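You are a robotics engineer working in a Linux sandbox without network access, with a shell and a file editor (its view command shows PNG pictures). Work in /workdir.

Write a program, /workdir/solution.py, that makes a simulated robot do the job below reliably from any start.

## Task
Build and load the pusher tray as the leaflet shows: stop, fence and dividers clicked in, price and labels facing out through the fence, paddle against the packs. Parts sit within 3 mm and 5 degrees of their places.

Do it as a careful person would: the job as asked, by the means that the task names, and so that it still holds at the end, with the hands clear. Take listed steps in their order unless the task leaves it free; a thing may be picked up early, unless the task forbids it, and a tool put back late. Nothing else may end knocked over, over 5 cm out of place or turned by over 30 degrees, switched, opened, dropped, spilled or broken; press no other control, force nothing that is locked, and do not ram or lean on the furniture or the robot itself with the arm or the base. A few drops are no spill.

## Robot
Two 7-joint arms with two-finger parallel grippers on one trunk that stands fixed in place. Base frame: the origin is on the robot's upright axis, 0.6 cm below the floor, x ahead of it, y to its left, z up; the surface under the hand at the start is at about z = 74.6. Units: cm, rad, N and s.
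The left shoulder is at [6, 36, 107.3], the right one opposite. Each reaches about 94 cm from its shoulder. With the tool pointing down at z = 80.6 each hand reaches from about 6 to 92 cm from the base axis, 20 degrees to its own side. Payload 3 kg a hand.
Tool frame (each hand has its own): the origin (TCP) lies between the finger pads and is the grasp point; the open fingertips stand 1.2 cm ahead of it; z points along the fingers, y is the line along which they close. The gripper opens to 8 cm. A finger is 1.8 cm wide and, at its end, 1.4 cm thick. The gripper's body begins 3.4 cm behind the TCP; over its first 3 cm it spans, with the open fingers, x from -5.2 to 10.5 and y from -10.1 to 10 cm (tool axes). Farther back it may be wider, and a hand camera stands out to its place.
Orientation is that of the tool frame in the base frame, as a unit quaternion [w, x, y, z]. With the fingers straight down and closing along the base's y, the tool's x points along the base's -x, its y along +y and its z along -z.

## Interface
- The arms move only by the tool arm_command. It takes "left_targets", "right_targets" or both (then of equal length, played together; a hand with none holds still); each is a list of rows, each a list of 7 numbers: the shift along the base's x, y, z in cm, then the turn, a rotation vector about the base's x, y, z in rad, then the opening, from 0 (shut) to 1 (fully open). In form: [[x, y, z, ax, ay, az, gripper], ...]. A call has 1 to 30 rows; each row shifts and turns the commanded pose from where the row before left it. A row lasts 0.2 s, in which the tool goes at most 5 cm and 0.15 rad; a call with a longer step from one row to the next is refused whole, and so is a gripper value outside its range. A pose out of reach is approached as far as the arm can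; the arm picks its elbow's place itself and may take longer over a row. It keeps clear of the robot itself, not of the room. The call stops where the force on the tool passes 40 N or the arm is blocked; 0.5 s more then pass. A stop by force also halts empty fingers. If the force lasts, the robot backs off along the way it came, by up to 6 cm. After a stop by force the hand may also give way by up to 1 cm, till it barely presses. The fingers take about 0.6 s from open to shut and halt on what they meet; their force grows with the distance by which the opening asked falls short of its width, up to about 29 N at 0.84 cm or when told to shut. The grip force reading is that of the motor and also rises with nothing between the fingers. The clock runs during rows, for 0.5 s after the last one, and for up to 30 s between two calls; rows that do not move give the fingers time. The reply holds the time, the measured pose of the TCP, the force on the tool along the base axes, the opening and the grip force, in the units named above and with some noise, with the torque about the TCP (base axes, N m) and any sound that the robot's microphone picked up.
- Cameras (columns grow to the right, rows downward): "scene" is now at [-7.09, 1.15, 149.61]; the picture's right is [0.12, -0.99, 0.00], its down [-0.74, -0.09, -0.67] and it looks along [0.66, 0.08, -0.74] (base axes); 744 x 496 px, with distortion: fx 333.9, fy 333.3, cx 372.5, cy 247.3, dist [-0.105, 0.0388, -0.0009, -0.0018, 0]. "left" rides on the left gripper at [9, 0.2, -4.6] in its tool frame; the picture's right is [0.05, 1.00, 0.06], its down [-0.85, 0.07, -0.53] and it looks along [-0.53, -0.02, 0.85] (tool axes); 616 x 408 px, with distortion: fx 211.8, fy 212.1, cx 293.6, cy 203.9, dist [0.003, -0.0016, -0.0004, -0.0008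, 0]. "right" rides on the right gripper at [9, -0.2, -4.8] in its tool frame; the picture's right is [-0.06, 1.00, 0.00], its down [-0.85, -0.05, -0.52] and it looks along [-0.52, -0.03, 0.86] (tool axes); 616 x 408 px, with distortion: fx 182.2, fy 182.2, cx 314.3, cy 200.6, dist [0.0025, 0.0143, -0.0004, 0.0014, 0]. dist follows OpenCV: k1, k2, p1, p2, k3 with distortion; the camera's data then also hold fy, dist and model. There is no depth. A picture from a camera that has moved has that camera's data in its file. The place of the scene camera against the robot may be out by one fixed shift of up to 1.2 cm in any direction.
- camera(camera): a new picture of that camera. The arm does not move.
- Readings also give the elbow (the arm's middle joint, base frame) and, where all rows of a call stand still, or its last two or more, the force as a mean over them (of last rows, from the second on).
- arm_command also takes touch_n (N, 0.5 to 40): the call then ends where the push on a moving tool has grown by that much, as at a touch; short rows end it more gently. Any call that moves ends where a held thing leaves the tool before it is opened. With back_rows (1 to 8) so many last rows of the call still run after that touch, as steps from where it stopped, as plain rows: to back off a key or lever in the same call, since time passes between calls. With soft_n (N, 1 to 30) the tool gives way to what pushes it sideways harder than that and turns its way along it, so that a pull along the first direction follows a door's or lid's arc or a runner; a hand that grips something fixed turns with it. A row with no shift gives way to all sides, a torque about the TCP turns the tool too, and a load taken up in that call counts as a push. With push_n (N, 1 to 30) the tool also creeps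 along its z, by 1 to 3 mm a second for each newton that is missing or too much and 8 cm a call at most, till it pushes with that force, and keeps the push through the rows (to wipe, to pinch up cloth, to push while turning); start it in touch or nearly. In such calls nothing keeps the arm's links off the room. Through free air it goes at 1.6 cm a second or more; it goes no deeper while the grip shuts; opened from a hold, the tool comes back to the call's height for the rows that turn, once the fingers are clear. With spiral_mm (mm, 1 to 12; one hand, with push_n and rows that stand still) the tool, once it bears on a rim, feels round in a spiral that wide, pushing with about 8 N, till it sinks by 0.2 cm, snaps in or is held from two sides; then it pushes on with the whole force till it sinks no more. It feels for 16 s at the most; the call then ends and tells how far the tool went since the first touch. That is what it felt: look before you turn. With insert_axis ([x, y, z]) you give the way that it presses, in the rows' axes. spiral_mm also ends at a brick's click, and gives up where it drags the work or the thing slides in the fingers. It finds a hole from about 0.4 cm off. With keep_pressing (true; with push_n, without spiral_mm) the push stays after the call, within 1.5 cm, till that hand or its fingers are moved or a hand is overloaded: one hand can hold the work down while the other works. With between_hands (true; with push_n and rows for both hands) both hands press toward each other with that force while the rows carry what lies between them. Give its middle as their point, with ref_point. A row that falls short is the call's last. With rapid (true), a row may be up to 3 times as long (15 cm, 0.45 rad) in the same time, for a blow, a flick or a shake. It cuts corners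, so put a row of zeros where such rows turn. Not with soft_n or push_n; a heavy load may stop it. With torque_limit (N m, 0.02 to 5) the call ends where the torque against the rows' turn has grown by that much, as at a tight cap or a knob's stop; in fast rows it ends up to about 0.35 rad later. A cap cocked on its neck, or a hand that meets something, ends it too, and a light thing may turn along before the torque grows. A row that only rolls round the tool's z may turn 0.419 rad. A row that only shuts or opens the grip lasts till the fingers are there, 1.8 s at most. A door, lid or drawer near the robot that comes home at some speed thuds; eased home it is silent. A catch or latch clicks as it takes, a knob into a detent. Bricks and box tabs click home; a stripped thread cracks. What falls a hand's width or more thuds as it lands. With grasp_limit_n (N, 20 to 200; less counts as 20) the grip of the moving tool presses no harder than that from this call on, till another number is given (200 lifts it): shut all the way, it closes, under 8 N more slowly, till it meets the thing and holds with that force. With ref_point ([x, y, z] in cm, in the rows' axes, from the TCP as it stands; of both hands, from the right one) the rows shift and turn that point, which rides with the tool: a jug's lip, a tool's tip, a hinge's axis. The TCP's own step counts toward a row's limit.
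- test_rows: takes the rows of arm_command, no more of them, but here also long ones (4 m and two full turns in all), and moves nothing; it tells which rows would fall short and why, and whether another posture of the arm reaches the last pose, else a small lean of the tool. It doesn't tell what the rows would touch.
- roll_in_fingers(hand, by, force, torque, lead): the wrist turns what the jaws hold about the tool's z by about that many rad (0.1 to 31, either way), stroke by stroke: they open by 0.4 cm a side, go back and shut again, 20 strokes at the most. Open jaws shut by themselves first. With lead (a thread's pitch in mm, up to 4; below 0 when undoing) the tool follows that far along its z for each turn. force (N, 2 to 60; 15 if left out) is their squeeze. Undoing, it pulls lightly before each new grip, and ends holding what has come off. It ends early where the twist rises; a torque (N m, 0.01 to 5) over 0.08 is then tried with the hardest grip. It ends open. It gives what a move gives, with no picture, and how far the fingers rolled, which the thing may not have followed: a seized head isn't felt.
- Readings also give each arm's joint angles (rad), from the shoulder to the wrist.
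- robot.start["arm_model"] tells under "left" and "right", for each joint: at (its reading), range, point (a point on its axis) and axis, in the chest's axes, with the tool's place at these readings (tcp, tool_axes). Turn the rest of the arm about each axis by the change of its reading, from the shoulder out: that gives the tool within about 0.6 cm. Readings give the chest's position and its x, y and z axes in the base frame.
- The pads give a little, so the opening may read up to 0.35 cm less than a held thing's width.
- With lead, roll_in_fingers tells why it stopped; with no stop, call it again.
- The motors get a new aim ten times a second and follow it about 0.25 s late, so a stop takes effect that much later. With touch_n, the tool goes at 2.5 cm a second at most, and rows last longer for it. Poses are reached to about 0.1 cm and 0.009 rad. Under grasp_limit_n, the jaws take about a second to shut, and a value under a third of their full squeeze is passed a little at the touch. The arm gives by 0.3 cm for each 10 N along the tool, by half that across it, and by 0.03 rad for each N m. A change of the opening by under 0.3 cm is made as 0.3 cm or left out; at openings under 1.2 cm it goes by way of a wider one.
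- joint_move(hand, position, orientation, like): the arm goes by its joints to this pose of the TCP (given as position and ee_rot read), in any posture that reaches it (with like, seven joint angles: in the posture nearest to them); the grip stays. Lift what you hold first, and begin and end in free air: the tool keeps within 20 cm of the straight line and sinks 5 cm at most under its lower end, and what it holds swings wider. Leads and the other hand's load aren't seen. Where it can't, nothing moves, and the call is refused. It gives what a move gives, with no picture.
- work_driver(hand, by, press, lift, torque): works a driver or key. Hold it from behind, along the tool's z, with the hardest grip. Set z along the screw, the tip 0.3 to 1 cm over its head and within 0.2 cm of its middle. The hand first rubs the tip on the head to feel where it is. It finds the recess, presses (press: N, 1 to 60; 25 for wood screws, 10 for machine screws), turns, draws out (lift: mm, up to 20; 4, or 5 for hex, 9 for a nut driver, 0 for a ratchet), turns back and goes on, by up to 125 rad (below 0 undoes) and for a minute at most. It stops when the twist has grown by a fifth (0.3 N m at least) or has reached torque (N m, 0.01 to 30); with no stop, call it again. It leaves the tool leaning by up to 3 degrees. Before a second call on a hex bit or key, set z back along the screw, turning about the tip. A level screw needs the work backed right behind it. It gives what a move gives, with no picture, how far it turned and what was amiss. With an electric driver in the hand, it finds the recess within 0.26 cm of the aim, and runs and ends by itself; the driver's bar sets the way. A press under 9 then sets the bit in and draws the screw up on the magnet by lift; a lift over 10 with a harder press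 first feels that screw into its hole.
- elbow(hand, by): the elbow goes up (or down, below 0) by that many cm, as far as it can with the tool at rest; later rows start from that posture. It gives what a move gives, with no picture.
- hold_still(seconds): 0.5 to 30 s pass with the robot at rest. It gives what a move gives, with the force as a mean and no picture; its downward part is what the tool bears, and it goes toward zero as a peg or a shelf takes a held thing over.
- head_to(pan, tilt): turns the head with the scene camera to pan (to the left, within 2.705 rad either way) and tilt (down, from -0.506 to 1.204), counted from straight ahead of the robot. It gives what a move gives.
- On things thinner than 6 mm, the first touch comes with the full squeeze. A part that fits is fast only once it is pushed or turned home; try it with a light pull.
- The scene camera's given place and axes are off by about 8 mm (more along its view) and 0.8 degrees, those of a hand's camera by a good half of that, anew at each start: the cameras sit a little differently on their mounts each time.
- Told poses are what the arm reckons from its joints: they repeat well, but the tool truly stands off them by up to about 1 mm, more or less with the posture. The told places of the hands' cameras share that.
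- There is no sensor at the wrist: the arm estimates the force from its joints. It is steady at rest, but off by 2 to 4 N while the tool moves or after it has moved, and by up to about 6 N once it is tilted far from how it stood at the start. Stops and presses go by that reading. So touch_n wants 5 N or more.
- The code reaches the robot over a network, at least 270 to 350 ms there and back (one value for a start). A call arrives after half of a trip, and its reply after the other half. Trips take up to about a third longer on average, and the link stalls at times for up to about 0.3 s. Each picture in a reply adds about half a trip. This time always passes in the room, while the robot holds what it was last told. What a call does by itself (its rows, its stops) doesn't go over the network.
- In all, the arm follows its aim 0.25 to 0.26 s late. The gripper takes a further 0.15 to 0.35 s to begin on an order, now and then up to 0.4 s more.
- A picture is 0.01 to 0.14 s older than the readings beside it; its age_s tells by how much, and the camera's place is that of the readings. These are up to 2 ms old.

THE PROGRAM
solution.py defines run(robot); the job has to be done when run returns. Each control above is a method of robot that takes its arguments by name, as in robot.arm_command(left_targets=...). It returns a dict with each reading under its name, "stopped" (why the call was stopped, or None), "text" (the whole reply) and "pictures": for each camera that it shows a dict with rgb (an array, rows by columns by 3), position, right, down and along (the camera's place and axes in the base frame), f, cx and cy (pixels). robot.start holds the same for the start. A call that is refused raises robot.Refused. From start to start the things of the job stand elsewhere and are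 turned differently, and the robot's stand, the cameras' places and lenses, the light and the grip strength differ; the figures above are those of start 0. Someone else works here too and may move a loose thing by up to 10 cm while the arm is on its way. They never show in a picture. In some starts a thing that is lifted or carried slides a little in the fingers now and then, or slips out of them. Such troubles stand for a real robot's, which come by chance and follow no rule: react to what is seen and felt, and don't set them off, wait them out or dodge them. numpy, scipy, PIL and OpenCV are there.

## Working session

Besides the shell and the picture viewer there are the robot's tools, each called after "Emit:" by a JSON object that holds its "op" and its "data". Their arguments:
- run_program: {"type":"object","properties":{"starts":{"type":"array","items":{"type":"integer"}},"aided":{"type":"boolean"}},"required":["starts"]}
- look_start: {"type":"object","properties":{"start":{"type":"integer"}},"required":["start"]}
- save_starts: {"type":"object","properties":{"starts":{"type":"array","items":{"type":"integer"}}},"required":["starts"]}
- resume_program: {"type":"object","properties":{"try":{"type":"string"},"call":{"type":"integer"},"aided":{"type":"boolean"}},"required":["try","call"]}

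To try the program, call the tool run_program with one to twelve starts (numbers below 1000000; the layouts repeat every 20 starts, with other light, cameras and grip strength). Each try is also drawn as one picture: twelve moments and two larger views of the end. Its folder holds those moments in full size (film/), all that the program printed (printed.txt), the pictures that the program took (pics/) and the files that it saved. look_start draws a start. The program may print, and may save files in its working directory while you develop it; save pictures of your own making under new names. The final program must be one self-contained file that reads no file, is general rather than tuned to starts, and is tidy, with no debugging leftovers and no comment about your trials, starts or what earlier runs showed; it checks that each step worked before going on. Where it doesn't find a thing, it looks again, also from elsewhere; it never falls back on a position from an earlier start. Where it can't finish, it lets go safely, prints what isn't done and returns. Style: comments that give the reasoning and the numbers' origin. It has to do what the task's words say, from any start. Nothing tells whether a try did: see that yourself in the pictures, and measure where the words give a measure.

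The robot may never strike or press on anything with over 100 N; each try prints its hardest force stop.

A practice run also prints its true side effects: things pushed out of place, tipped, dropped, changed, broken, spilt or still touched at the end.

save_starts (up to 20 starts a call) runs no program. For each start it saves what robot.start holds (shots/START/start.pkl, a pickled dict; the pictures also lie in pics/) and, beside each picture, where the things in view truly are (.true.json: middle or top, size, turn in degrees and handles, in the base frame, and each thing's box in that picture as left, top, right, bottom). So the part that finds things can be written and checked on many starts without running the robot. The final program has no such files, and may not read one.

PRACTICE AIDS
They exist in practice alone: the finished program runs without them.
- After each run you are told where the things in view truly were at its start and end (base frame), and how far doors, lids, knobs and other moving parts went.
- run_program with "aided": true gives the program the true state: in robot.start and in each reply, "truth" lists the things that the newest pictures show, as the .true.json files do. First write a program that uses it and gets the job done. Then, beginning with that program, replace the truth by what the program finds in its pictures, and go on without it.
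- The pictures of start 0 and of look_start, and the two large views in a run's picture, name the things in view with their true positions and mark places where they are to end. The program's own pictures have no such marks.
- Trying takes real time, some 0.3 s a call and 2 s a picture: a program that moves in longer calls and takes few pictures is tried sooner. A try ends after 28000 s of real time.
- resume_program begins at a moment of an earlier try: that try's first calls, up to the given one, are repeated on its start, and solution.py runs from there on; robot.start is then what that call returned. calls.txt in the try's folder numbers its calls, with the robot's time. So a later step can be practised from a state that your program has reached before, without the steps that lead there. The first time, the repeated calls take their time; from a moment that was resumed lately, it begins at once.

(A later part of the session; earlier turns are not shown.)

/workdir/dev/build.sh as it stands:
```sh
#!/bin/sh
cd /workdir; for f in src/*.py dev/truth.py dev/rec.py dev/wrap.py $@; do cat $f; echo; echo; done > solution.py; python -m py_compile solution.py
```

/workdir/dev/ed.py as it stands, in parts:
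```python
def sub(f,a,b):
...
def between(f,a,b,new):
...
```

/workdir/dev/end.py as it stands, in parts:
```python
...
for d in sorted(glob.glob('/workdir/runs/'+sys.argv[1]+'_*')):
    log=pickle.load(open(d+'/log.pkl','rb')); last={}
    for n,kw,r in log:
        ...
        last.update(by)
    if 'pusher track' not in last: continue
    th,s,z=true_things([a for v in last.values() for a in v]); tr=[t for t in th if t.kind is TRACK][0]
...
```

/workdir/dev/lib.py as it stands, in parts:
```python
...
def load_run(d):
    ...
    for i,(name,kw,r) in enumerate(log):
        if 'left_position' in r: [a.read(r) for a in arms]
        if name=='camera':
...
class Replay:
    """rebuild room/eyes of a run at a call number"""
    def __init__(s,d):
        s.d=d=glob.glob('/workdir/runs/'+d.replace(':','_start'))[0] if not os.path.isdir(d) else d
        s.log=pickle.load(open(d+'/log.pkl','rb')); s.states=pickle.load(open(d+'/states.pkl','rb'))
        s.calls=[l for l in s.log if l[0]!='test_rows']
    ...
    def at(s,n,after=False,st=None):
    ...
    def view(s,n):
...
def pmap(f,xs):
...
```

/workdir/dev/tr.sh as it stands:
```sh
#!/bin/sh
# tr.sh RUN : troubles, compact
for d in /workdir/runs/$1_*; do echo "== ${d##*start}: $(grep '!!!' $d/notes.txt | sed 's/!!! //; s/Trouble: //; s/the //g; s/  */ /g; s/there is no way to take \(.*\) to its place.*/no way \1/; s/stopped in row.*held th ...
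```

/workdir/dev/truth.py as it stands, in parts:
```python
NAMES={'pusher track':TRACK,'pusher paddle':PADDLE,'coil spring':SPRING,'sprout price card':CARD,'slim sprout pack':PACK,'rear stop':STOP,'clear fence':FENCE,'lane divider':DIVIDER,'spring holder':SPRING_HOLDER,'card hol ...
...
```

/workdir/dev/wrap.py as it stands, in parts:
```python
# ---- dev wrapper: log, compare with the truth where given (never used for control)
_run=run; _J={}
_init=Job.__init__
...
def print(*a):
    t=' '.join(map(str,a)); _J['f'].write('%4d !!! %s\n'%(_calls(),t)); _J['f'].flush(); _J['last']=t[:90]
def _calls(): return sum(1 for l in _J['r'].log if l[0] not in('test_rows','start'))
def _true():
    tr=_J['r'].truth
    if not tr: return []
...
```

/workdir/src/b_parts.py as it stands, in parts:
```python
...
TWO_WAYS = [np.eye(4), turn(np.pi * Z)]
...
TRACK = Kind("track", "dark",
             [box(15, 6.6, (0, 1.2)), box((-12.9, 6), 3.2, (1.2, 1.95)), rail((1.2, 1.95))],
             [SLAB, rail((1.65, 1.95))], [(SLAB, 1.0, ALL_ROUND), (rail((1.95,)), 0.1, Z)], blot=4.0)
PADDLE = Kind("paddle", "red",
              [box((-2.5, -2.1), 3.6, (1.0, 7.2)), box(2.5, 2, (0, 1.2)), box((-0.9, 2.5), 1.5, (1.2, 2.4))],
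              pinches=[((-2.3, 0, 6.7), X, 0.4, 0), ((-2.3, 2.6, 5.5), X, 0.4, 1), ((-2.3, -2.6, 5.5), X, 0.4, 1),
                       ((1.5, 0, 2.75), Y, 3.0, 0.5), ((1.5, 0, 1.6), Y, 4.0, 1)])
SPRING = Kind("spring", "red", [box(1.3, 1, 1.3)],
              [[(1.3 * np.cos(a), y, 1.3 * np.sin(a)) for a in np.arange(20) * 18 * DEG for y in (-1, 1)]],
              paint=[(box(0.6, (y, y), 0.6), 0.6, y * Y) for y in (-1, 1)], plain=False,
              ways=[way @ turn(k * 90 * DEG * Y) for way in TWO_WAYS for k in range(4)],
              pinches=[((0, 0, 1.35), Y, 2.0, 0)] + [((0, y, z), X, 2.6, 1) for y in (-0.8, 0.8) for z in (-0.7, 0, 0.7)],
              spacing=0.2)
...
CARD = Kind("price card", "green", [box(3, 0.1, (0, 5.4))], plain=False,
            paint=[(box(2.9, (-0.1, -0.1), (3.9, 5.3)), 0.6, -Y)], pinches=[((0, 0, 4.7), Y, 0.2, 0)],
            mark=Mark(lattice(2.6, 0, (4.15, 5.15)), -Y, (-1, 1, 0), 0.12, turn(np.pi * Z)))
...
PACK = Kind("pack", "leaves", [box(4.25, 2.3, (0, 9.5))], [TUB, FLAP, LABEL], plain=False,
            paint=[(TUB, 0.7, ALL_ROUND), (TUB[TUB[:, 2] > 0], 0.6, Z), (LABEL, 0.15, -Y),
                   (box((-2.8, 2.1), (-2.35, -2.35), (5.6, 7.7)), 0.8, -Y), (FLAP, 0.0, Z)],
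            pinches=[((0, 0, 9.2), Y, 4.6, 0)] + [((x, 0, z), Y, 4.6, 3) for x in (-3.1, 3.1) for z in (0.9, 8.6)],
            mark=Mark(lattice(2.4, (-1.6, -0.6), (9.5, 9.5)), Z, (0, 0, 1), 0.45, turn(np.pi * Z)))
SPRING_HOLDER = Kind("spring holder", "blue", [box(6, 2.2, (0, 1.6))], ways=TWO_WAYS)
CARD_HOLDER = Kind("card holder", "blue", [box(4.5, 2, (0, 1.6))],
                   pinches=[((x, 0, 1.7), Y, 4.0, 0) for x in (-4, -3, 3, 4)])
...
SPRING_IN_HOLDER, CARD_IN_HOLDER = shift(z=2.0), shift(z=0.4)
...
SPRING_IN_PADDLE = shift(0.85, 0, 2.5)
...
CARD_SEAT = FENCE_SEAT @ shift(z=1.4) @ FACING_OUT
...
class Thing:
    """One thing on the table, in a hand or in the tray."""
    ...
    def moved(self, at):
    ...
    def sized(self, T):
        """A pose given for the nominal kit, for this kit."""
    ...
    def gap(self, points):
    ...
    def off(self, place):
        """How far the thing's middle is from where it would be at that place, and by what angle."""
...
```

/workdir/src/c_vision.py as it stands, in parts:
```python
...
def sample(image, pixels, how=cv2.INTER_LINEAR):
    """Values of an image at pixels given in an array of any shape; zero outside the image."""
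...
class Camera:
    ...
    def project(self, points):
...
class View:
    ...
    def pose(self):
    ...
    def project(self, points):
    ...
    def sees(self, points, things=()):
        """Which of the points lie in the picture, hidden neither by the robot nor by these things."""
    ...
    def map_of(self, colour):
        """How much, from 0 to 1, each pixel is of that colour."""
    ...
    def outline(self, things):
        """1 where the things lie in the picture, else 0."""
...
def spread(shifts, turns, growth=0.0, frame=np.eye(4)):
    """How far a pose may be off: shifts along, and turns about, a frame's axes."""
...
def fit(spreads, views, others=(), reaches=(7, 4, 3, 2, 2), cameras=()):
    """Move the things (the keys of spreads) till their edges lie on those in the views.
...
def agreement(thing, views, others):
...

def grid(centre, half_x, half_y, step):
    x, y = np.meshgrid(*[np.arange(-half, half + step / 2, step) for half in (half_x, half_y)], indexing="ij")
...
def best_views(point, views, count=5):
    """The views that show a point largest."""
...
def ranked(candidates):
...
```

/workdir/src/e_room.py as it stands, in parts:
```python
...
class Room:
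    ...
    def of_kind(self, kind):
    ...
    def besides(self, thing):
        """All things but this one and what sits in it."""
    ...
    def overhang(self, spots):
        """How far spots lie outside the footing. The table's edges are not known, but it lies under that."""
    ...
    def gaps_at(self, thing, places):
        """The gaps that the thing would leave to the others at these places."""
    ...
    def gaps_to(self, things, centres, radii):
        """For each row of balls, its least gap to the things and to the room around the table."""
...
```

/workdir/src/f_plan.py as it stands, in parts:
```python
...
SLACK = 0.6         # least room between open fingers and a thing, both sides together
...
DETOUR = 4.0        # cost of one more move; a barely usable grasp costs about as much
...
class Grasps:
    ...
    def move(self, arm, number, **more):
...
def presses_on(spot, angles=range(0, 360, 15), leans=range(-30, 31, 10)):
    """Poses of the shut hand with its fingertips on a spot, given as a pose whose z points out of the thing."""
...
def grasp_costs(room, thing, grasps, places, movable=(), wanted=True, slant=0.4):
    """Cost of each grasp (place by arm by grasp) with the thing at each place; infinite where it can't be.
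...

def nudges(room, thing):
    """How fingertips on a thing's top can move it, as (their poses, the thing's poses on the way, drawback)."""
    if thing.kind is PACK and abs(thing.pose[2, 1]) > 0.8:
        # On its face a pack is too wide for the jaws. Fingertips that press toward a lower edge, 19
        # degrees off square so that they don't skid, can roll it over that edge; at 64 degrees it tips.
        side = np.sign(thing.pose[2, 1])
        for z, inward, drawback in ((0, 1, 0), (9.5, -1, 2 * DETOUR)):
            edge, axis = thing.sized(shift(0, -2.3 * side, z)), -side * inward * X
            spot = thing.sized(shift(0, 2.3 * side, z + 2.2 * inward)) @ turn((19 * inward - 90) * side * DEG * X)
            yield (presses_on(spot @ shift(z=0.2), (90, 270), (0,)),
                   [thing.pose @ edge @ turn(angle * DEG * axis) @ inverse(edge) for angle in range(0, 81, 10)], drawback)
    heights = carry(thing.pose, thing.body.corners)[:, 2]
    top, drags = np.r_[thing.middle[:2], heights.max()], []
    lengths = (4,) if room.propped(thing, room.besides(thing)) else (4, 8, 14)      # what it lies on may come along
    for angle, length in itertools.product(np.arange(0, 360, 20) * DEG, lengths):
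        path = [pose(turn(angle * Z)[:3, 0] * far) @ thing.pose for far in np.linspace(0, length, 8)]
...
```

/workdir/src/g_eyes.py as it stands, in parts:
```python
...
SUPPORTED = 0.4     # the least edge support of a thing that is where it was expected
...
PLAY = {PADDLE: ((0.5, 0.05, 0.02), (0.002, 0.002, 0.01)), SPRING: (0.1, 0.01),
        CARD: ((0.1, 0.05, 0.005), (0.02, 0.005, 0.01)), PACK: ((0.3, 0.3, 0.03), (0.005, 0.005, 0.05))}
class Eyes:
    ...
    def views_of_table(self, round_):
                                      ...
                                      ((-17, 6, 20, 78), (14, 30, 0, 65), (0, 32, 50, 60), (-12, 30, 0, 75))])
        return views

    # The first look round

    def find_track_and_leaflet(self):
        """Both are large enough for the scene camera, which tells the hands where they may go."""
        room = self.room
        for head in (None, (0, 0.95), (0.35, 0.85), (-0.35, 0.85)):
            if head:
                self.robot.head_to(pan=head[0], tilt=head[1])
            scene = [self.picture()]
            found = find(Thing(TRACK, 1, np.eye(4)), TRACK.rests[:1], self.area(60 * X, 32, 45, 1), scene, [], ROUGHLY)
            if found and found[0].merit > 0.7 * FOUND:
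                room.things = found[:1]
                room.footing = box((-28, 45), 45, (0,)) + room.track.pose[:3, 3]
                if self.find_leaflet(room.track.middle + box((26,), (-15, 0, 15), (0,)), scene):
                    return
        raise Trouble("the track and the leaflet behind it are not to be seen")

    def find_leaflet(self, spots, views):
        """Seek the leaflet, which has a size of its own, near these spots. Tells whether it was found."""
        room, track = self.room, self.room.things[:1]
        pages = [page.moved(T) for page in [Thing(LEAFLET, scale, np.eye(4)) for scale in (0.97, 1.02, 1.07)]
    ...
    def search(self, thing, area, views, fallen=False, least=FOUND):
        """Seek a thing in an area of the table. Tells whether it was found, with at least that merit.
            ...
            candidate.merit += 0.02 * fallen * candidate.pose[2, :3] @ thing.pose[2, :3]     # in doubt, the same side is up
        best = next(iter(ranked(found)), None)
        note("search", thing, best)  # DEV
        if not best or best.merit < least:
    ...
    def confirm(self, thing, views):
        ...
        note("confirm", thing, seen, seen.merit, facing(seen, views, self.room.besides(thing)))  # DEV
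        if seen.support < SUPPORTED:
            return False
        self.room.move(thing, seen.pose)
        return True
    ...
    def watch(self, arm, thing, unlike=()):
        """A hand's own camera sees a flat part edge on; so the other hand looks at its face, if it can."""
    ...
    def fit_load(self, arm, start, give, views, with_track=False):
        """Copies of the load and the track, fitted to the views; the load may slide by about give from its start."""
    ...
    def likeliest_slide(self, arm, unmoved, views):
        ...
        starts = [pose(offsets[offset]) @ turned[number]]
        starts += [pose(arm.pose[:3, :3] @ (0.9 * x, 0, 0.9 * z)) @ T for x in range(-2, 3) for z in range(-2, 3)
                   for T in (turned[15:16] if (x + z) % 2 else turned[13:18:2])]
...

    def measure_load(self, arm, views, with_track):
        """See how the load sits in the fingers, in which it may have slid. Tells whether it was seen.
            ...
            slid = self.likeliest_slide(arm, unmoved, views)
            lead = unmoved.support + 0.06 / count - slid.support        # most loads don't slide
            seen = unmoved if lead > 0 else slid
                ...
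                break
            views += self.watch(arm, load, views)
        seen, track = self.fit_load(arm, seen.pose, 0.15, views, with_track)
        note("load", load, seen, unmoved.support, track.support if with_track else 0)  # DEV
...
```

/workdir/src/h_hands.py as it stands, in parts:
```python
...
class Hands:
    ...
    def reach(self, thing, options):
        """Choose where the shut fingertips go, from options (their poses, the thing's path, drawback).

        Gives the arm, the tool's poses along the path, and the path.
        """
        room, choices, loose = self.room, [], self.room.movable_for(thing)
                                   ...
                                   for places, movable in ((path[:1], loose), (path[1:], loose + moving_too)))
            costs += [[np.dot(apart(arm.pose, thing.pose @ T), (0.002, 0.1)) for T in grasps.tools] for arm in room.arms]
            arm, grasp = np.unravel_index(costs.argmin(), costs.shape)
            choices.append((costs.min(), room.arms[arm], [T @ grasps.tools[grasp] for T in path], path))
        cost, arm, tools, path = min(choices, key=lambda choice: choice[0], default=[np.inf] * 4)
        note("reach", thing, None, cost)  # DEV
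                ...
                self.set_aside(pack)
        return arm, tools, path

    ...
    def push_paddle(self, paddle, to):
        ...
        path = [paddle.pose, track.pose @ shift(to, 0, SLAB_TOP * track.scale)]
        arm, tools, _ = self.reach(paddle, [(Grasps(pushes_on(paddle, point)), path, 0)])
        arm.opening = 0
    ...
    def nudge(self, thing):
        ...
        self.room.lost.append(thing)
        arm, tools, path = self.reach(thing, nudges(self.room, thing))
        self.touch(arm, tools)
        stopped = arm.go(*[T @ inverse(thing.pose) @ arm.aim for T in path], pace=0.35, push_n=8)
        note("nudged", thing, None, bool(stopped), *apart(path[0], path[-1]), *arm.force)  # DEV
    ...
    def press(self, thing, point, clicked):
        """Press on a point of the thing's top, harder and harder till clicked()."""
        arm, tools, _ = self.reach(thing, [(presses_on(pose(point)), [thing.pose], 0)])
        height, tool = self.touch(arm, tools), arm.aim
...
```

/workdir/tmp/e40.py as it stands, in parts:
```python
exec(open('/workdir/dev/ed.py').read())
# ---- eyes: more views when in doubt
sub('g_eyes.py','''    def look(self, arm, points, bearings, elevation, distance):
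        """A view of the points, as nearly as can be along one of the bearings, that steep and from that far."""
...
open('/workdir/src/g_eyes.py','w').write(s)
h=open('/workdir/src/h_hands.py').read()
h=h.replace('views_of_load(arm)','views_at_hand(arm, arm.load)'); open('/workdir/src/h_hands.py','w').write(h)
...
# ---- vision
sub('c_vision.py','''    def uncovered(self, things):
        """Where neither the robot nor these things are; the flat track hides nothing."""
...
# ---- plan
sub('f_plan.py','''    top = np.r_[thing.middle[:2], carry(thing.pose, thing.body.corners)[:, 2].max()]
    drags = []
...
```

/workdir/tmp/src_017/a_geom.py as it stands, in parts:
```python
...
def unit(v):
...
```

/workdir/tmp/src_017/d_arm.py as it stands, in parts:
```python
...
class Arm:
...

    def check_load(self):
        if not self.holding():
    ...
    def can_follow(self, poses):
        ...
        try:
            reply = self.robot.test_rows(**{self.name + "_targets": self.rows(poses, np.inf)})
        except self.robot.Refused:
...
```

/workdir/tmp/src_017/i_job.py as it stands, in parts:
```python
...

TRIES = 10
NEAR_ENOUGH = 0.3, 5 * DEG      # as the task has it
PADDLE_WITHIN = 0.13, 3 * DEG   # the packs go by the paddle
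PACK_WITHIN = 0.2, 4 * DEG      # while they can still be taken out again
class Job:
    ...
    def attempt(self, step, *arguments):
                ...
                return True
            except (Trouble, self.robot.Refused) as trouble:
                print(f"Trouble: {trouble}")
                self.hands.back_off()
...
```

```bash
cd /workdir && cp -r src tmp/src_019 && cat > tmp/t34.py <<'E'
exec(open('/workdir/dev/lib.py').read())
def through(sp,base,vs,others):
    pts=carry(sp.pose,lattice(.6,.5,0)); out=[]
    for v in vs:
        if unit(v.eye-sp.middle)[2]>.65 and v.sees(pts+1.4*Z,others).all():
            s=v.sees(pts,[t for t in others if t is not base]) & v.sees(pts+1.4*unit(v.eye-pts),[base])
            if s.mean()>.5: out.append(float(sample(v.map_of(base.kind.colour),v.project(pts[s])).mean()))
    return np.round(out,2)
def f(d):
    r=Replay(d); o=[]
    sts=[x for x in r.states if x[2] in('check','search','confirm') and x[3] is not None and x[4]['things'][x[3]][0]=='spring']
    last=0
    for st in sts[:8]:
        n=st[1]
        if n==last: continue
        R=r.at(n,st=st); ns=[k for k in range(max(last,n-14)+1,n+1) if r.calls[k][0]=='camera'][-4:]; last=n
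        if st[2]!='search': ns=[k for k in ns if k>n-2]
        vs=[r.view(k) for k in ns]; sp=R.of_kind(SPRING)[0]
        tr=[a['centre'] for v in vs for a in v.truth or [] if 'spring' in a['name'] and 'holder' not in a['name']]
        for kind,seat in((PADDLE,SPRING_IN_PADDLE),(SPRING_HOLDER,SPRING_IN_HOLDER)):
            b=R.of_kind(kind)[0]; s=sp.moved(b.pose@sp.sized(seat)); t=through(s,b,vs,R.besides(sp))
            if len(t): o.append((kind.name,bool(tr) and np.linalg.norm(np.array(tr[-1])-s.middle)<.8,float(np.median(t)),t.tolist(),d[-11:],n))
    return o
res=sum(pmap(f,sorted(glob.glob('/workdir/runs/01[89]_*'))),[])
for k in('paddle','spring holder'):
    for p in(0,1):
        v=sorted((x[2:] for x in res if x[0]==k and x[1]==p),reverse=bool(p)); print(k,p,len(v),v[:4])
E
OMP_NUM_THREADS=1 python tmp/t34.py
```

```text
paddle 0 6 [(1.0, [0.58, 1.0, 1.0], '019_start10', 137), (1.0, [1.0], '/018_start5', 100), (1.0, [1.0], '/019_start7', 148), (1.0, [1.0], '018_start17', 179)]
paddle 1 24 [(0.195, [0.39, 0.0], '/019_start1', 642), (0.085, [0.17, 0.0], '/018_start8', 544), (0.06, [0.06], '018_start10', 140), (0.04, [0.04], '/019_start7', 226)]
spring holder 0 17 [(0.33, [0.99, 0.33, 0.0], '018_start17', 179), (0.41, [0.22, 0.41, 0.93], '018_start17', 198), (0.89, [1.0, 0.89, 0.25], '018_start17', 173), (0.915, [0.47, 1.0, 0.84, 0.99], '018_start17', 220)]
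spring holder 1 32 [(0.01, [0.01], '018_start10', 113), (0.0, [0.0, 0.0, 0.0, 0.0], '/019_start7', 148), (0.0, [0.0], '019_start10', 112), (0.0, [0.0], '019_start10', 110)]
```

```bash
cd /workdir && cat > tmp/e.py <<'E'
exec(open('/workdir/dev/ed.py').read())
between('f_plan.py','def nudges(room, thing):','    heights = carry(thing.pose, thing.body.corners)[:, 2]','''def nudges(room, thing):
    """How fingertips on a thing's top can move it, as (their poses in a frame, that frame's path, drawback)."""
    if thing.kind is PACK and abs(thing.pose[2, 1]) > 0.8:
        # On its face a pack is too wide for the jaws. Fingertips near an edge can roll it over that edge;
        # it tips at 64 degrees. The hand turns less than the pack, so that it stays off the table.
        upward, half = np.sign(thing.pose[2, 1]) * Y, thing.body.high - thing.body.middle
        for outward, drawback in ((-Z, 0), (X, DETOUR), (-X, DETOUR), (Z, 2 * DETOUR)):
            edge = thing.pose @ pose(thing.body.middle + half * (outward - upward),
                                     np.c_[outward, np.cross(upward, outward), upward])
            tipped = edge @ turn(90 * DEG * Y) @ inverse(edge) @ thing.pose
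            if room.gaps_at(thing, [tipped])[0] > 0.3 and room.overhang(carry(tipped, thing.body.middle)) < 0:
                yield (presses_on(shift(0.9), (0, 180), (0,)),
                       [edge @ turn(angle * DEG * Y) @ shift(-1.2, 0, 2 * half[1]) @ turn((-10 - 0.37 * angle) * DEG * Y)
                        for angle in np.linspace(0, 75, 9)], drawback)
''')
sub('h_hands.py','''from options (their poses, the thing's path, drawback).

        Gives the arm, the tool's poses along the path, and the path.
''','''from options (their poses in a frame, that frame's path, drawback).

        Gives the arm, and the tool's poses along the path.
''')
sub('h_hands.py','apart(arm.pose, thing.pose @ T)','apart(arm.pose, path[0] @ T)')
sub('h_hands.py','[T @ grasps.tools[grasp] for T in path], path))','[T @ grasps.tools[grasp] for T in path]))')
sub('h_hands.py','cost, arm, tools, path = min(choices, key=lambda choice: choice[0], default=[np.inf] * 4)','cost, arm, tools = min(choices, key=lambda choice: choice[0], default=[np.inf] * 3)')
sub('h_hands.py','return arm, tools, path','return arm, tools')
sub('h_hands.py','arm, tools, _ = self.reach(paddle,','arm, tools = self.reach(paddle,')
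sub('h_hands.py','arm, tools, _ = self.reach(thing,','arm, tools = self.reach(thing,')
sub('h_hands.py','arm, tools, path = self.reach(thing,','arm, tools = self.reach(thing,')
sub('h_hands.py','arm.go(*[T @ inverse(thing.pose) @ arm.aim for T in path], pace=0.35, push_n=8)','arm.go(*[stepped(arm.aim, step_between(tools[0], T)) for T in tools], pace=0.35, push_n=8)')

sub('c_vision.py','''def grid(centre,''','''def covering(spring, views, others):
    """Above 0 if the spring's steel hides the colour of its seat, below 0 if that lies bare; 0 if neither shows.

    Edges can't tell, since the seat has the spring's outline.
    """
    patch, bare = carry(spring.pose, lattice(0.5, 0.5, 0)), []
    for view in views:
        towards = unit(view.eye - spring.middle)
        if towards[2] > 0.65 and view.sees(patch + 1.6 * towards, others).all():
            bare.append(sample(view.map_of(spring.base.kind.colour), view.project(patch)).mean())
    return 0.42 - np.mean(bare) if bare else 0


def grid(centre,''')
sub('g_eyes.py','''        if seen.support < SUPPORTED:
            return False
        self.room.move(thing, seen.pose)''','''        if seen.support < SUPPORTED or thing.kind is SPRING and thing.base and covering(seen, views, self.room.besides(thing)) < 0:
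            return False
        self.room.move(thing, seen.pose)''')
sub('g_eyes.py','''        best = next(iter(ranked(found)), None)
''','''        best = next((candidate for candidate in ranked(found) if candidate.support > 0.3), None)    # colour alone deceives
''')
sub('g_eyes.py','''                return views
        raise Trouble(f"the {thing.kind.name} is nowhere to be seen")
''','''                return views
            if self.search_nests(thing, views):
                return views
        raise Trouble(f"the {thing.kind.name} is nowhere to be seen")

    def search_nests(self, thing, views):
        """Tells whether the spring or the card has fallen into its holder or its seat, where little of it shows."""
        room = self.room
        nests = {SPRING: [(SPRING_HOLDER, SPRING_IN_HOLDER), (PADDLE, SPRING_IN_PADDLE)],
                 CARD: [(CARD_HOLDER, CARD_IN_HOLDER), (TRACK, CARD_SEAT)]}
        for (kind, seat), way in itertools.product(nests.get(thing.kind, ()), TWO_WAYS):
            base = room.of_kind(kind)[0]
            guess = thing.moved(base.pose @ thing.sized(seat) @ way)
            guess.base, near, others = base, best_views(guess.middle, views), room.besides(thing)
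            fit({guess: spread(*PLAY[thing.kind], frame=guess.pose)}, near or views, others)
            note("nest", thing, guess, (covering if thing.kind is SPRING else facing)(guess, near, others))  # DEV
            if guess.support > SUPPORTED and (covering(guess, near, others) > 0 if thing.kind is SPRING
                                              else agreement(guess, near, others) > 0.4):
                thing.pose, thing.base = guess.pose, base
                return True
        return False
''')
E
python tmp/e.py && grep -c . src/*.py | tail -3; for d in runs/01[1-9]*; do grep -B3 'left the tool\|slipped out' $d/notes.txt 2>/dev/null | grep ' grip ' | awk -v d=$d '{print d,$4,$5}'; done | cut -c6- | paste -sd' '; echo; cat runs/01[5-9]*/notes.txt | grep ' load ' | python3 -c "
import sys,re
for l in sys.stdin:
    m=re.search(r'moved (\S+) (\S+)',l)
    if float(m[1])>.45: print(' '.join(l.split()[3:]))
" | cut -c1-80 | head -50
```

```text
src/g_eyes.py:357
src/h_hands.py:300
src/i_job.py:190
011_start0 paddle 0.34 011_start0 paddle 0.34 011_start0 fence 4.26 012_start0 fence 0.00 012_start2 paddle 0.00 012_start2 fence 0.00 012_start2 stop 0.00 012_start6 fence 0.00 012_start7 pack 0.00 015_start16 divider 0.00 015_start17 fence 0.00 015_start17 fence 0.00 018_start0 fence 0.00 018_start17 spring 0.00 018_start2 paddle 0.00 018_start6 pack 0.00 019_start0 pack 0.00 019_start1 pack 0.00 019_start6 paddle 0.00 019_start7 paddle 0.00 019_start7 spring 0.00 019_start8 paddle 0.00

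stop sup 0.76 moved 1.15 34.5 err(-0.07 -0.03 -0.07|145 t54) 0.32 0.00
price card sup 0.79 moved 1.55 0.7 err(0.07 -0.00 0.03|1 t0) 0.62 0.78Traceback (most recent call last):
  File "<string>", line 5, in <module>
    if float(m[1])>.45: print(' '.join(l.split()[3:]))
             ~^^^
TypeError: 'NoneType' object is not subscriptable
```

```bash
cd /workdir && grep ' load ' runs/01[2-9]*/notes.txt | python3 -c "
import sys,re
for l in sys.stdin:
    m=re.search(r'moved (\S+) (\S+)',l)
    if m and float(m[1])>.5: print(l[5:17].replace('start',''),' '.join(l.split()[1:]))
" | cut -c1-105 | head -50; cat tmp/t30.py
```

```text
012_6/n 519 972 load pack sup 0.67 moved 0.53 0.5 err(0.03 -0.04 0.03|1 t0) 0.52 0.90
014_2/n 18 37 load pack sup 0.54 moved 0.61 1.8 err(0.02 -0.07 -0.23|2 t0) 0.48 0.00
015_11/ 238 486 load stop sup 0.76 moved 1.15 34.5 err(-0.07 -0.03 -0.07|145 t54) 0.32 0.00
015_11/ 307 619 load price card sup 0.79 moved 1.55 0.7 err(0.07 -0.00 0.03|1 t0) 0.62 0.78
015_7/n 217 408 load fence sup 0.84 moved 0.97 0.7 err(-0.02 0.02 -0.07|1 t1) 0.37 0.83
015_9/n 200 402 load stop sup 0.65 moved 1.47 1.0 err(-0.12 -0.05 -1.46|1 t0) 0.54 0.00
018_0/n 511 952 load pack sup 0.61 moved 0.60 0.7 err(0.02 -0.03 0.00|1 t0) 0.53 0.87
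018_12/ 305 607 load divider sup 0.68 moved 0.58 0.4 err(-0.02 -0.25 -0.58|0 t0) 0.62 0.82
018_17/ 727 1368 load price card sup 0.80 moved 1.73 10.7 err(0.02 -0.00 -0.11|11 t11) 0.38 0.82
018_2/n 446 913 load pack sup 0.67 moved 0.58 0.8 err(0.01 -0.05 0.00|1 t0) 0.59 0.83
018_5/n 113 234 load spring sup 0.63 moved 0.92 0.1 err(0.06 -0.08 -0.87|1 t90) 0.51 0.89
018_9/n 221 445 load stop sup 0.64 moved 1.17 1.2 err(-0.14 -0.00 -1.13|1 t0) 0.43 0.00
019_0/n 186 384 load fence sup 0.60 moved 2.44 0.2 err(-1.38 -0.22 -0.04|0 t0) 0.19 0.84
019_0/n 198 415 load fence sup 0.78 moved 1.25 0.9 err(0.05 -0.08 0.08|1 t1) 0.63 0.00
019_0/n 437 906 load divider sup 0.64 moved 0.81 0.4 err(-0.04 -0.05 0.15|1 t1) 0.64 0.92
019_10/ 257 605 load spring sup 0.62 moved 0.64 0.1 err(0.02 -0.10 0.60|1 t90) 0.52 0.82
019_10/ 265 624 load spring sup 0.70 moved 0.63 0.4 err(-0.06 0.08 0.00|1 t90) 0.47 0.00
019_10/ 430 974 load stop sup 0.73 moved 0.78 2.7 err(0.01 -0.06 -0.79|3 t0) 0.58 0.00
019_10/ 629 1426 load divider sup 0.69 moved 0.86 13.6 err(0.03 -0.01 0.08|14 t14) 0.25 0.88
019_7/n 172 394 load spring sup 0.50 moved 1.24 0.2 err(0.02 -0.27 0.77|1 t91) 0.48 0.87
019_7/n 183 424 load spring sup 0.64 moved 0.88 0.2 err(-0.03 0.06 -0.08|0 t91) 0.43 0.00
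exec(open('/workdir/dev/lib.py').read())
def one(d):
    r=Replay(d); out=[]
    for i,st in enumerate(r.states):
        if st[2]!='load': continue
        n=st[1]; prev=r.states[i-1]; R=r.at(n,st=prev); arm=[a for a in R.arms if a.load]
        if not arm: continue
        arm=arm[0]; load=arm.load
        ns=[k for k in (n-1,n) if r.calls[k][0]=='camera']; vs=[r.view(k) for k in ns]
        tr=[a for v in vs for a in v.truth or [] if NAMES.get(a['name']) is load.kind]
        if not tr: continue
        tr=min(tr,key=lambda a:np.linalg.norm(load.middle-a['centre'])); others=R.besides(load); turning=load.kind is not SPRING
        c=[]; t0=time.process_time()
        for ang in (0,-12,12)[:1+2*turning]:
          for x in np.arange(-2,3)*0.9:
            for z in np.arange(-2,3)*0.9:
                if ang and (abs(x)+abs(z))/0.9%2>.5: continue
                start=arm.pose@shift(x,0,z)@turn(ang*DEG*Y)@arm.hold
                slip=spread((0.4,0.05,0.4),(0.015,0.12*turning,0.015),frame=arm.pose)
                slip[:3,3:6]=np.cross(slip[3:6,3:6].T,(start-arm.pose)[:3,3]).T
                t=load.moved(start); fit({t:slip},vs,others,(7,4,3,2))
                c.append([t.support,0,np.linalg.norm(t.middle-tr['centre']),*t.off(load.pose),t])
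        c.sort(key=lambda x:-x[0]); keep=[]
        for x in c:
            if all(np.dot(x[-1].off(k[-1].pose),(1,5))>0.3 for k in keep) and (len(keep)<8 or x[2]<0.35): x[1]=agreement(x[-1],vs,others); keep.append(x)
        out.append((d.split('/')[-1],n,load.kind.name,len(vs),np.array([k[:-1] for k in keep]),time.process_time()-t0))
    return out
ds=sorted(glob.glob('/workdir/runs/01[78]_*'))+['/workdir/runs/015_start%d'%i for i in (11,7,9)]
res=[x for o in pmap(one,ds) for x in o]
pickle.dump(res,open('/workdir/tmp/t30.pkl','wb')); print(len(res),np.mean([x[-1] for x in res]))
```

```bash
cd /workdir && cat > tmp/e.py <<'E'
exec(open('/workdir/dev/ed.py').read())
between('g_eyes.py','        starts += [pose(arm.pose[:3, :3] @ (0.9 * x, 0, 0.9 * z))','    def measure_load','''        starts += [pose(arm.pose[:3, :3] @ (0.9 * x, 0, 0.9 * z)) @ T for x in range(-5, 6) for z in range(-5, 6)
                   for T in (turned[15:16] if (x + z) % 2 or max(abs(x), abs(z)) > 2 else turned[13:18:2])]
        fits = [self.fit_load(arm, T, 0.45, views)[0] for T in [load.pose, *filter(arm.could_hold, starts)]]
        for slid in fits:       # long slides are rare, and upward ones rarer
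            distance, angle = slid.off(unmoved.pose)
            doubt = 0.01 * distance + np.clip(0.15 * (slid.middle - unmoved.middle)[2], 0, 0.1)
            slid.merit = slid.support - doubt if distance > 0.35 or angle > 5 * DEG else 0
        return ranked(fits)[0]

''')
sub('g_eyes.py','lead = unmoved.support + 0.06 / count - slid.support ','lead = unmoved.support + 0.06 / count - slid.merit ')
sub('g_eyes.py','''            views += self.watch(arm, load, views)
''','''            views += [new for new in self.watch(arm, load, views) if all(apart(new.pose, old.pose)[0] > 2 for old in views)]
''')
sub('d_arm.py','''    def check_load(self):''','''    def could_hold(self, place):
        """Whether the load, at that place, would still lie between the pads and clear of the hand's body."""
        load = self.load.moved(inverse(self.pose) @ place)
        return load.gap(0.4 * Z) < 0.9 and (load.gap(HAND[:, :3]) - HAND[:, 3]).min() > -0.5

    def check_load(self):''')
E
python tmp/e.py; cat > tmp/t35.py <<'E'
exec(open('/workdir/dev/lib.py').read())
def one(d):
    r=Replay(d); out=[]
    for i,st in enumerate(r.states):
        if st[2]!='load': continue
        j=i-1
        while r.states[j-1][2]=='weigh' and r.states[j][2]=='weigh': j-=1
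        n=st[1]; n0=r.states[j][1] if r.states[j][2]=='weigh' else n; R=r.at(n,st=r.states[i-1]); arm=[a for a in R.arms if a.load]
        if not arm: continue
        arm=arm[0]; load=arm.load
        vs=[r.view(k) for k in (n0-1,n0) if r.calls[k][0]=='camera']; more=[r.view(k) for k in range(n0+1,n+1) if r.calls[k][0]=='camera']
        tr=[a for v in vs for a in v.truth or [] if NAMES.get(a['name']) is load.kind]
        if not tr: continue
        tr=min(tr,key=lambda a:np.linalg.norm(load.middle-a['centre'])); asked=[]
        r.eyes.watch=lambda *a:(asked.append(1),[more.pop(0)] if more else [])[1]
        e0=np.linalg.norm(load.middle-tr['centre']); t0=time.process_time(); ok=r.eyes.measure_load(arm,vs,False)
        out.append((d.split('/')[-1],n,load.kind.name,ok,len(asked),len(vs),round(e0,2),np.round(load.middle-tr['centre'],2),time.process_time()-t0))
    return out
ds=sorted(glob.glob('/workdir/runs/'+sys.argv[1]))
res=[x for o in pmap(one,ds) for x in o]
print(len(res),'time',np.mean([x[-1] for x in res]),max(x[-1] for x in res),'asked',np.mean([x[4] for x in res]))
for x in res:
    if not x[3] or np.linalg.norm(x[7])>.33 or x[6]>.7: print(*x[:-1])
E
OMP_NUM_THREADS=1 python tmp/t35.py '01[89]_*'
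```

```text
152 time 4.205542647171055 15.849756852999999 asked 0.39473684210526316
018_start0 574 pack True 2 2 0.6 [ 0.69  0.57 -0.24]
018_start10 375 divider True 2 2 0.11 [ 0.01  0.16 -0.3 ]
018_start17 727 price card True 1 2 1.63 [ 0.08 -0.03 -0.15]
018_start5 175 fence True 2 2 1.92 [-0.02  0.05 -0.  ]
018_start5 353 fence True 1 2 0.26 [ 0.18 -0.    0.33]
019_start0 186 fence True 1 3 3.76 [-0.04 -0.06 -0.06]
019_start0 198 fence True 1 3 1.34 [ 0.06 -0.09 -0.02]
019_start0 437 divider True 0 2 0.97 [-0.03 -0.03  0.17]
019_start10 430 stop True 1 3 0.03 [ 0.01 -0.06 -0.79]
019_start10 629 divider True 1 3 0.96 [0.03 0.1  0.09]
019_start7 183 spring True 1 3 0.87 [-0.03  0.06  0.02]
```

```bash
cd /workdir && cat > tmp/e.py <<'E'
exec(open('/workdir/dev/ed.py').read())
sub('i_job.py','''            except (Trouble, self.robot.Refused) as trouble:
''','''            except (Trouble, self.robot.Refused, *UNREADABLE) as trouble:
''')
sub('i_job.py','''TRIES = 10
''','''TRIES = 10
UNREADABLE = ValueError, IndexError, cv2.error      # what the arithmetic raises on pictures that show nothing of a thing
''')
E
python tmp/e.py; python - <<'E'
p='/workdir/dev/wrap.py'; s=open(p).read()
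s=s.replace("    t=' '.join(map(str,a)); ","    t=' '.join(map(str,a))\n    if isinstance(sys.exc_info()[1],UNREADABLE): t='CRASHLET '+traceback.format_exc()[-900:].replace('\\n','|')\n    ")
s=s.replace("_run=run;","import sys\n_run=run;")
open(p,'w').write(s)
E
cat > tmp/t32.py <<'E'
exec(open('/workdir/dev/lib.py').read())
r=Replay('019:6')
for n in (303,322,615,635,654):
    st=[x for x in r.states if x[1]==n and x[2]=='reach'][0]; R=r.at(n,st=st); th=R.things[st[3]]
    print(n,th.middle,th.pose[:3,2],R.overhang(th.middle))
    for g,path,dr in nudges(R,th):
        c=grasp_costs(R,th,g,path,[],slant=.7)
        if dr in(0,4,8): print('  ',round(dr,1),c.min(axis=(1,2)),c.max(axis=0).min())
E
python tmp/t32.py; sh dev/build.sh dev/drop.py
```

```text
303 [ 61.89 -20.02  76.52] [-0.98  0.2  -0.  ] -15.153295287019546
   0 [0.13 0.1  0.09 0.15 0.33  inf  inf  inf  inf] inf
   4.0 [0.13 0.1  0.09 0.11 0.17 0.31 0.55 0.89 1.31] 1.3173330529928633
322 [ 64.3  -23.38  76.54] [-0.98  0.19  0.  ] -11.028152339677057
   0 [0.12 0.12 0.18 0.69  inf  inf  inf  inf  inf] inf
   8.0 [0.12 0.1  0.09 0.11 0.15 0.22 0.32 0.5  0.87] inf
615 [ 78.16 -23.23  76.54] [-0.98  0.19 -0.  ] -2.5738682188219
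   8.0 [ inf  inf 0.26 0.17 0.18 0.64 0.58 0.44 0.63] inf
635 [ 67.62 -32.21  76.51] [ 0.98 -0.19 -0.  ] -2.033297681339718
   0 [0.12 0.1  0.09 0.22 1.04 2.73 0.7  0.49 0.68] inf
   4.0 [0.13 0.1  0.09 0.11 0.16 0.24 0.52  inf  inf] inf
654 [ 70.57 -29.57  76.55] [-0.98  0.19 -0.  ] -2.2871836788762323
   4.0 [0.13 0.1  0.1  0.16 0.37  inf  inf  inf  inf] inf
   8.0 [0.12 0.1  0.09 0.13 0.67 1.91 0.5  0.44 0.64] inf
```

```bash
cd /workdir && cat > tmp/t32.py <<'E'
exec(open('/workdir/dev/lib.py').read())
r=Replay('019:6')
for n in (303,322,615,635,654):
    st=[x for x in r.states if x[1]==n and x[2]=='reach'][0]; R=r.at(n,st=st); th=R.things[st[3]]
    print(n,th.middle,th.pose[:3,2],R.overhang(th.middle))
    for g,path,dr in nudges(R,th):
        if dr not in(0,4,8): continue
        for T in g.tools:
            tools=np.array([P@T for P in path]); c,rad=hand_balls(tools,SLACK)
            worst=min(R.besides(th),key=lambda t:R.gaps_to([t],c,rad).min())
            print('  ',dr,'table %.1f'%((c[...,2]-rad).min()-R.table),worst.kind.name,'%.1f'%R.gaps_to([worst],c,rad).min(),'cam out',tools[0][:3,0]@path[0][:3,0]>0,[a.postures(tools)[1][[0,4,8]] for a in R.arms])
E
python tmp/t32.py
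```

```text
303 [ 61.89 -20.02  76.52] [-0.98  0.2  -0.  ] -15.153295287019546
   0 table 1.4 leaflet -3.5 cam out False [array([0.99,  inf,  inf]), array([ 0.,  0., inf])]
   0 table 1.3 leaflet -3.5 cam out True [array([0.99,  inf,  inf]), array([ 0.,  0., inf])]
   4.0 table 1.4 stop 1.3 cam out False [array([0.37,  inf,  inf]), array([ inf, 0.01, 0.4 ])]
   4.0 table 1.2 stop 1.3 cam out True [array([inf, inf, inf]), array([0.  , 0.01, 0.4 ])]
322 [ 64.3  -23.38  76.54] [-0.98  0.19  0.  ] -11.028152339677057
   0 table 1.4 leaflet -0.9 cam out False [array([inf, inf, inf]), array([ 0.,  0., inf])]
   0 table 1.2 leaflet -0.9 cam out True [array([inf, inf, inf]), array([ 0.,  0., inf])]
   8.0 table 1.4 spring holder 3.5 cam out False [array([ inf, 0.  , 0.19]), array([0.  , 0.54,  inf])]
   8.0 table 1.3 spring holder 3.5 cam out True [array([ inf, 0.  , 0.27]), array([0.  , 0.54,  inf])]
615 [ 78.16 -23.23  76.54] [-0.98  0.19 -0.  ] -2.5738682188219
   8.0 table 1.4 leaflet -1.4 cam out False [array([ inf,  inf, 0.03]), array([0.  , 0.01, 3.84])]
   8.0 table 1.2 leaflet -1.4 cam out True [array([ inf,  inf, 0.03]), array([0.  , 0.01, 3.84])]
635 [ 67.62 -32.21  76.51] [ 0.98 -0.19 -0.  ] -2.033297681339718
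   0 table 1.4 spring holder 2.6 cam out False [array([ inf,  inf, 0.05]), array([0.  , 0.59,  inf])]
   0 table 1.3 spring holder -0.4 cam out True [array([ inf,  inf, 0.05]), array([0.  , 0.59,  inf])]
   4.0 table 1.4 leaflet -2.4 cam out False [array([inf, inf, inf]), array([0.  , 0.  , 0.02])]
   4.0 table 1.2 leaflet -2.4 cam out True [array([inf, inf, inf]), array([0.03,  inf,  inf])]
654 [ 70.57 -29.57  76.55] [-0.98  0.19 -0.  ] -2.2871836788762323
   4.0 table 1.4 leaflet -4.8 cam out False [array([inf, inf, inf]), array([0.  , 0.  , 0.01])]
   4.0 table 1.3 leaflet -4.8 cam out True [array([inf, inf, inf]), array([0.1, inf, inf])]
   8.0 table 1.4 track 4.0 cam out False [array([ inf,  inf, 0.05]), array([0.  , 0.35,  inf])]
   8.0 table 1.3 spring holder -0.1 cam out True [array([ inf,  inf, 0.05]), array([0.  , 0.35,  inf])]
```

```bash
cd /workdir && grep -A2 ' nudged ' runs/01*/notes.txt | grep -v Trouble | grep -A1 nudged | grep -v '^--' | cut -c6-125 | head -40; sh dev/tr.sh 019 50 | grep '== 6'
```

```text
018_start17/notes.txt: 226   463 nudged   spring        0.00 14.00 0.00 1.60 -0.60 0.20
018_start17/notes.txt- 236   478 search   spring        sup 0.69 mer 0.54 err(0.09 0.06 -0.15|2 t90) 
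018_start5/notes.txt: 250   491 nudged   fence         0.00 14.00 0.00 -1.00 -1.20 3.30
018_start5/notes.txt- 260   506 search   fence         sup 0.79 mer 0.66 err(0.01 0.02 -0.06|180 t0) 
018_start5/notes.txt: 266   528 nudged   fence         1.00 14.00 0.00 0.30 0.50 1.40
018_start5/notes.txt- 276   542 search   fence         sup 0.79 mer 0.69 err(-0.02 0.08 -0.02|180 t0) 
018_start5/notes.txt: 282   563 nudged   fence         1.00 14.00 0.00 -2.00 -0.90 -2.20
018_start5/notes.txt- 292   577 search   fence         sup 0.79 mer 0.69 err(-0.05 0.00 -0.06|179 t0) 
018_start5/notes.txt: 298   598 nudged   fence         1.00 14.00 0.00 0.90 1.40 0.40
018_start5/notes.txt- 308   613 search   fence         sup 0.78 mer 0.67 err(-0.03 -0.00 -0.05|179 t0) 
018_start5/notes.txt: 314   637 nudged   fence         0.00 14.00 0.00 -3.50 -1.30 -1.10
018_start5/notes.txt- 324   651 search   fence         sup 0.77 mer 0.74 err(0.05 -0.02 0.09|0 t0) 
019_start1/notes.txt: 161   342 nudged   fence         0.00 4.00 0.00 1.00 -2.90 6.10
019_start1/notes.txt- 175   365 search   fence         sup 0.75 mer 0.92 err(-0.05 -0.00 -0.00|0 t90) 
019_start10/notes.txt: 166   406 nudged   spring        0.00 8.00 0.00 -0.10 2.60 9.60
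019_start10/notes.txt- 178   426 search   spring        sup 0.73 mer 0.77 err(0.05 0.08 0.02|90 t180) 
019_start6/notes.txt: 309   712 nudged   pack          0.00 4.00 0.00 -1.70 2.40 6.80
019_start6/notes.txt- 322   733 search   pack          sup 0.58 mer 0.73 err(0.20 0.02 0.04|180 t90) 
019_start6/notes.txt: 328   779 nudged   pack          0.00 14.00 0.00 -2.90 0.00 7.20
019_start6/notes.txt- 341   798 search   pack          sup 0.57 mer 0.75 err(-0.04 0.17 0.04|180 t90) 
019_start6/notes.txt: 622  1432 nudged   pack          0.00 14.00 0.00 1.10 1.40 6.90
019_start6/notes.txt- 635  1452 search   pack          sup 0.59 mer 0.72 err(0.02 0.09 0.01|90 t90) 
019_start6/notes.txt: 642  1496 nudged   pack          0.00 4.00 0.00 -2.20 -4.20 10.70
019_start6/notes.txt- 654  1515 search   pack          sup 0.53 mer 0.77 err(-0.13 0.13 0.05|180 t90) 
019_start6/notes.txt: 660  1558 nudged   pack          0.00 4.00 0.00 2.80 0.40 7.40
019_start6/notes.txt- 673  1578 search   pack          sup 0.63 mer 0.84 err(-0.11 0.06 0.03|180 t90) 
019_start6/notes.txt: 679  1620 nudged   pack          0.00 4.00 0.00 -2.90 -2.60 9.50
019_start6/notes.txt- 691  1640 search   pack          sup 0.55 mer 0.68 err(0.25 0.08 0.03|180 t90) 
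019_start6/notes.txt: 697  1683 nudged   pack          0.00 4.00 0.00 2.00 0.40 6.50
019_start6/notes.txt- 710  1704 search   pack          sup 0.62 mer 0.84 err(-0.08 0.06 0.01|180 t90) 
019_start6/notes.txt: 716  1746 nudged   pack          0.00 4.00 0.00 -4.00 -2.70 9.30
019_start6/notes.txt- 728  1765 search   pack          sup 0.55 mer 0.77 err(0.04 0.16 0.02|180 t90) 
019_start6/notes.txt: 734  1808 nudged   pack          0.00 4.00 0.00 1.90 0.20 6.20
019_start6/notes.txt- 747  1829 search   pack          sup 0.61 mer 0.82 err(-0.06 0.10 0.02|180 t90) 
019_start6/notes.txt: 753  1871 nudged   pack          0.00 4.00 0.00 -2.90 -2.50 7.50
019_start6/notes.txt- 765  1891 search   pack          sup 0.54 mer 0.76 err(0.07 0.11 0.03|180 t90) 
019_start6/notes.txt: 771  1933 nudged   pack          0.00 4.00 0.00 2.40 1.00 7.60
019_start6/notes.txt- 784  1953 search   pack          sup 0.61 mer 0.83 err(-0.06 0.09 0.01|180 t90) 
019_start6/notes.txt: 790  1996 nudged   pack          0.00 4.00 0.00 -3.60 -2.40 7.60
019_start6/notes.txt- 793  2000 STEP finish               783.82
== 6:  55 INJECT paddle [ 59.4 -26.7 81.3]; 58 paddle has slipped out of fingers; 134 INJECT pack [62.2 -1.2 94.9]; 240 INJECT fence [53.5 15.7 93.2]; 284 INJECT stop [ 59.4 -35.9 91.5]; 311 no way pack; 330 no way pack; 402 INJECT pack [69. 35.7 81.1]; 406 something lies where pack was to be set down; 467 INJECT divider [61.4 3.5 80.7]; 534 INJECT divider [50.1 1.6 80.7]; 624 no way pack; 644 no way pack; 662 no way pack; 681 no way pack; 699 no way pack; 718 no way pack; 736 no way pack; 755 no way pack; 773 no way pack; 792 no way pack; 795 Not done: load front pack
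```

```bash
cd /workdir && cat > dev/mkres.py <<'E'
# mkres.py RUN:START call 'python body using job,room,hands,eyes' -> tmp/res.py (append to the dev build)
import sys,pickle,base64,zlib,glob
d=glob.glob('/workdir/runs/'+sys.argv[1].replace(':','_start'))[0]; n=int(sys.argv[2])
log=pickle.load(open(d+'/log.pkl','rb')); st=[x for x in pickle.load(open(d+'/states.pkl','rb')) if x[1]==n][-1]
tr=[a for l in log for a in (l[2].get('truth') or []) if a['name']=='pusher track']
last=[l[2] for l in [l for l in log if l[0]!='test_rows'][:n+1] if 'left_position' in l[2]][-1]
blob=base64.b64encode(zlib.compress(pickle.dumps((log[0][2],st,tr[:1],last))))
open('/workdir/tmp/res.py','w').write('''import base64,zlib
def _run(robot):
    s0,st,tr,last=pickle.loads(zlib.decompress(base64.b64decode(%r))); ix=st[3]; st=st[4]
    if tr: _J['tr']=tr[0]
    for k,p in s0['pictures'].items(): p['rgb']=np.zeros((496,744,3) if k=='scene' else (408,616,3))
    robot.start=s0; job=Job(robot); room=R=job.room; eyes=job.eyes; hands=job.hands
    K={k.name:k for k in globals().copy().values() if isinstance(k,Kind)}
    R.things=[Thing(K[k],sc,p) for k,sc,p,b in st['things']]
    for t,x in zip(R.things,st['things']): t.base=None if x[3] is None else R.things[x[3]]
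    R.table,R.footing,R.unseen=st['table'],st['footing'],st['unseen']
    for k,e in st['cams'].items(): eyes.cameras[k].error=e
    for a,(l,h,g,aim,o) in zip(R.arms,st['arms']):
        a.load=None if l is None else R.things[l]; a.hold=h; a.gripped=g; a.aim=aim; a.opening=o; a.read(last)
    job.seats={R.things[i]:v for i,v in st['seats'].items()}; thing=None if ix is None else R.things[ix]
    %s
'''%(blob,sys.argv[3].replace('\n','\n    ')))
E
python dev/mkres.py 019:6 303 'hands.nudge(thing); eyes.find_lost(); print("done")' && sh dev/build.sh tmp/res.py; python - <<'E'
import cv2,glob
print([cv2.imread(f).shape for f in sorted(glob.glob('/workdir/runs/019_start6/pics/000_*.png'))])
E
sed -n 300,306p runs/019_start6/calls.txt | cut -c1-100
```

```text
[(408, 616, 3), (408, 616, 3), (496, 744, 3)]
300 657.3 s hold_still
301 659.4 s arm_command
302 660.8 s arm_command
303 663.4 s arm_command
304 665.1 s arm_command
305 667.2 s joint_move
306 669.3 s joint_move
```

```bash
cd /workdir && sed -n 313,322p runs/019_start6/calls.txt | cut -c1-100; python - <<'E'
import pickle
print([(x[0],x[1],x[2]) for x in pickle.load(open('/workdir/runs/019_start6/states.pkl','rb')) if x[1]==303])
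E
cat >> dev/mkres.py <<'E'
print('resume at call',st[0]-1)
E
```

```text
313 679.2 s arm_command
314 679.5 s camera
315 682.3 s joint_move
316 682.6 s camera
317 699.8 s arm_command
318 702.3 s joint_move
319 702.6 s test_rows
320 705.3 s arm_command
321 708.0 s arm_command
322 709.5 s arm_command
[(317, 303, 'search'), (317, 303, 'plan'), (317, 303, 'reach')]
```

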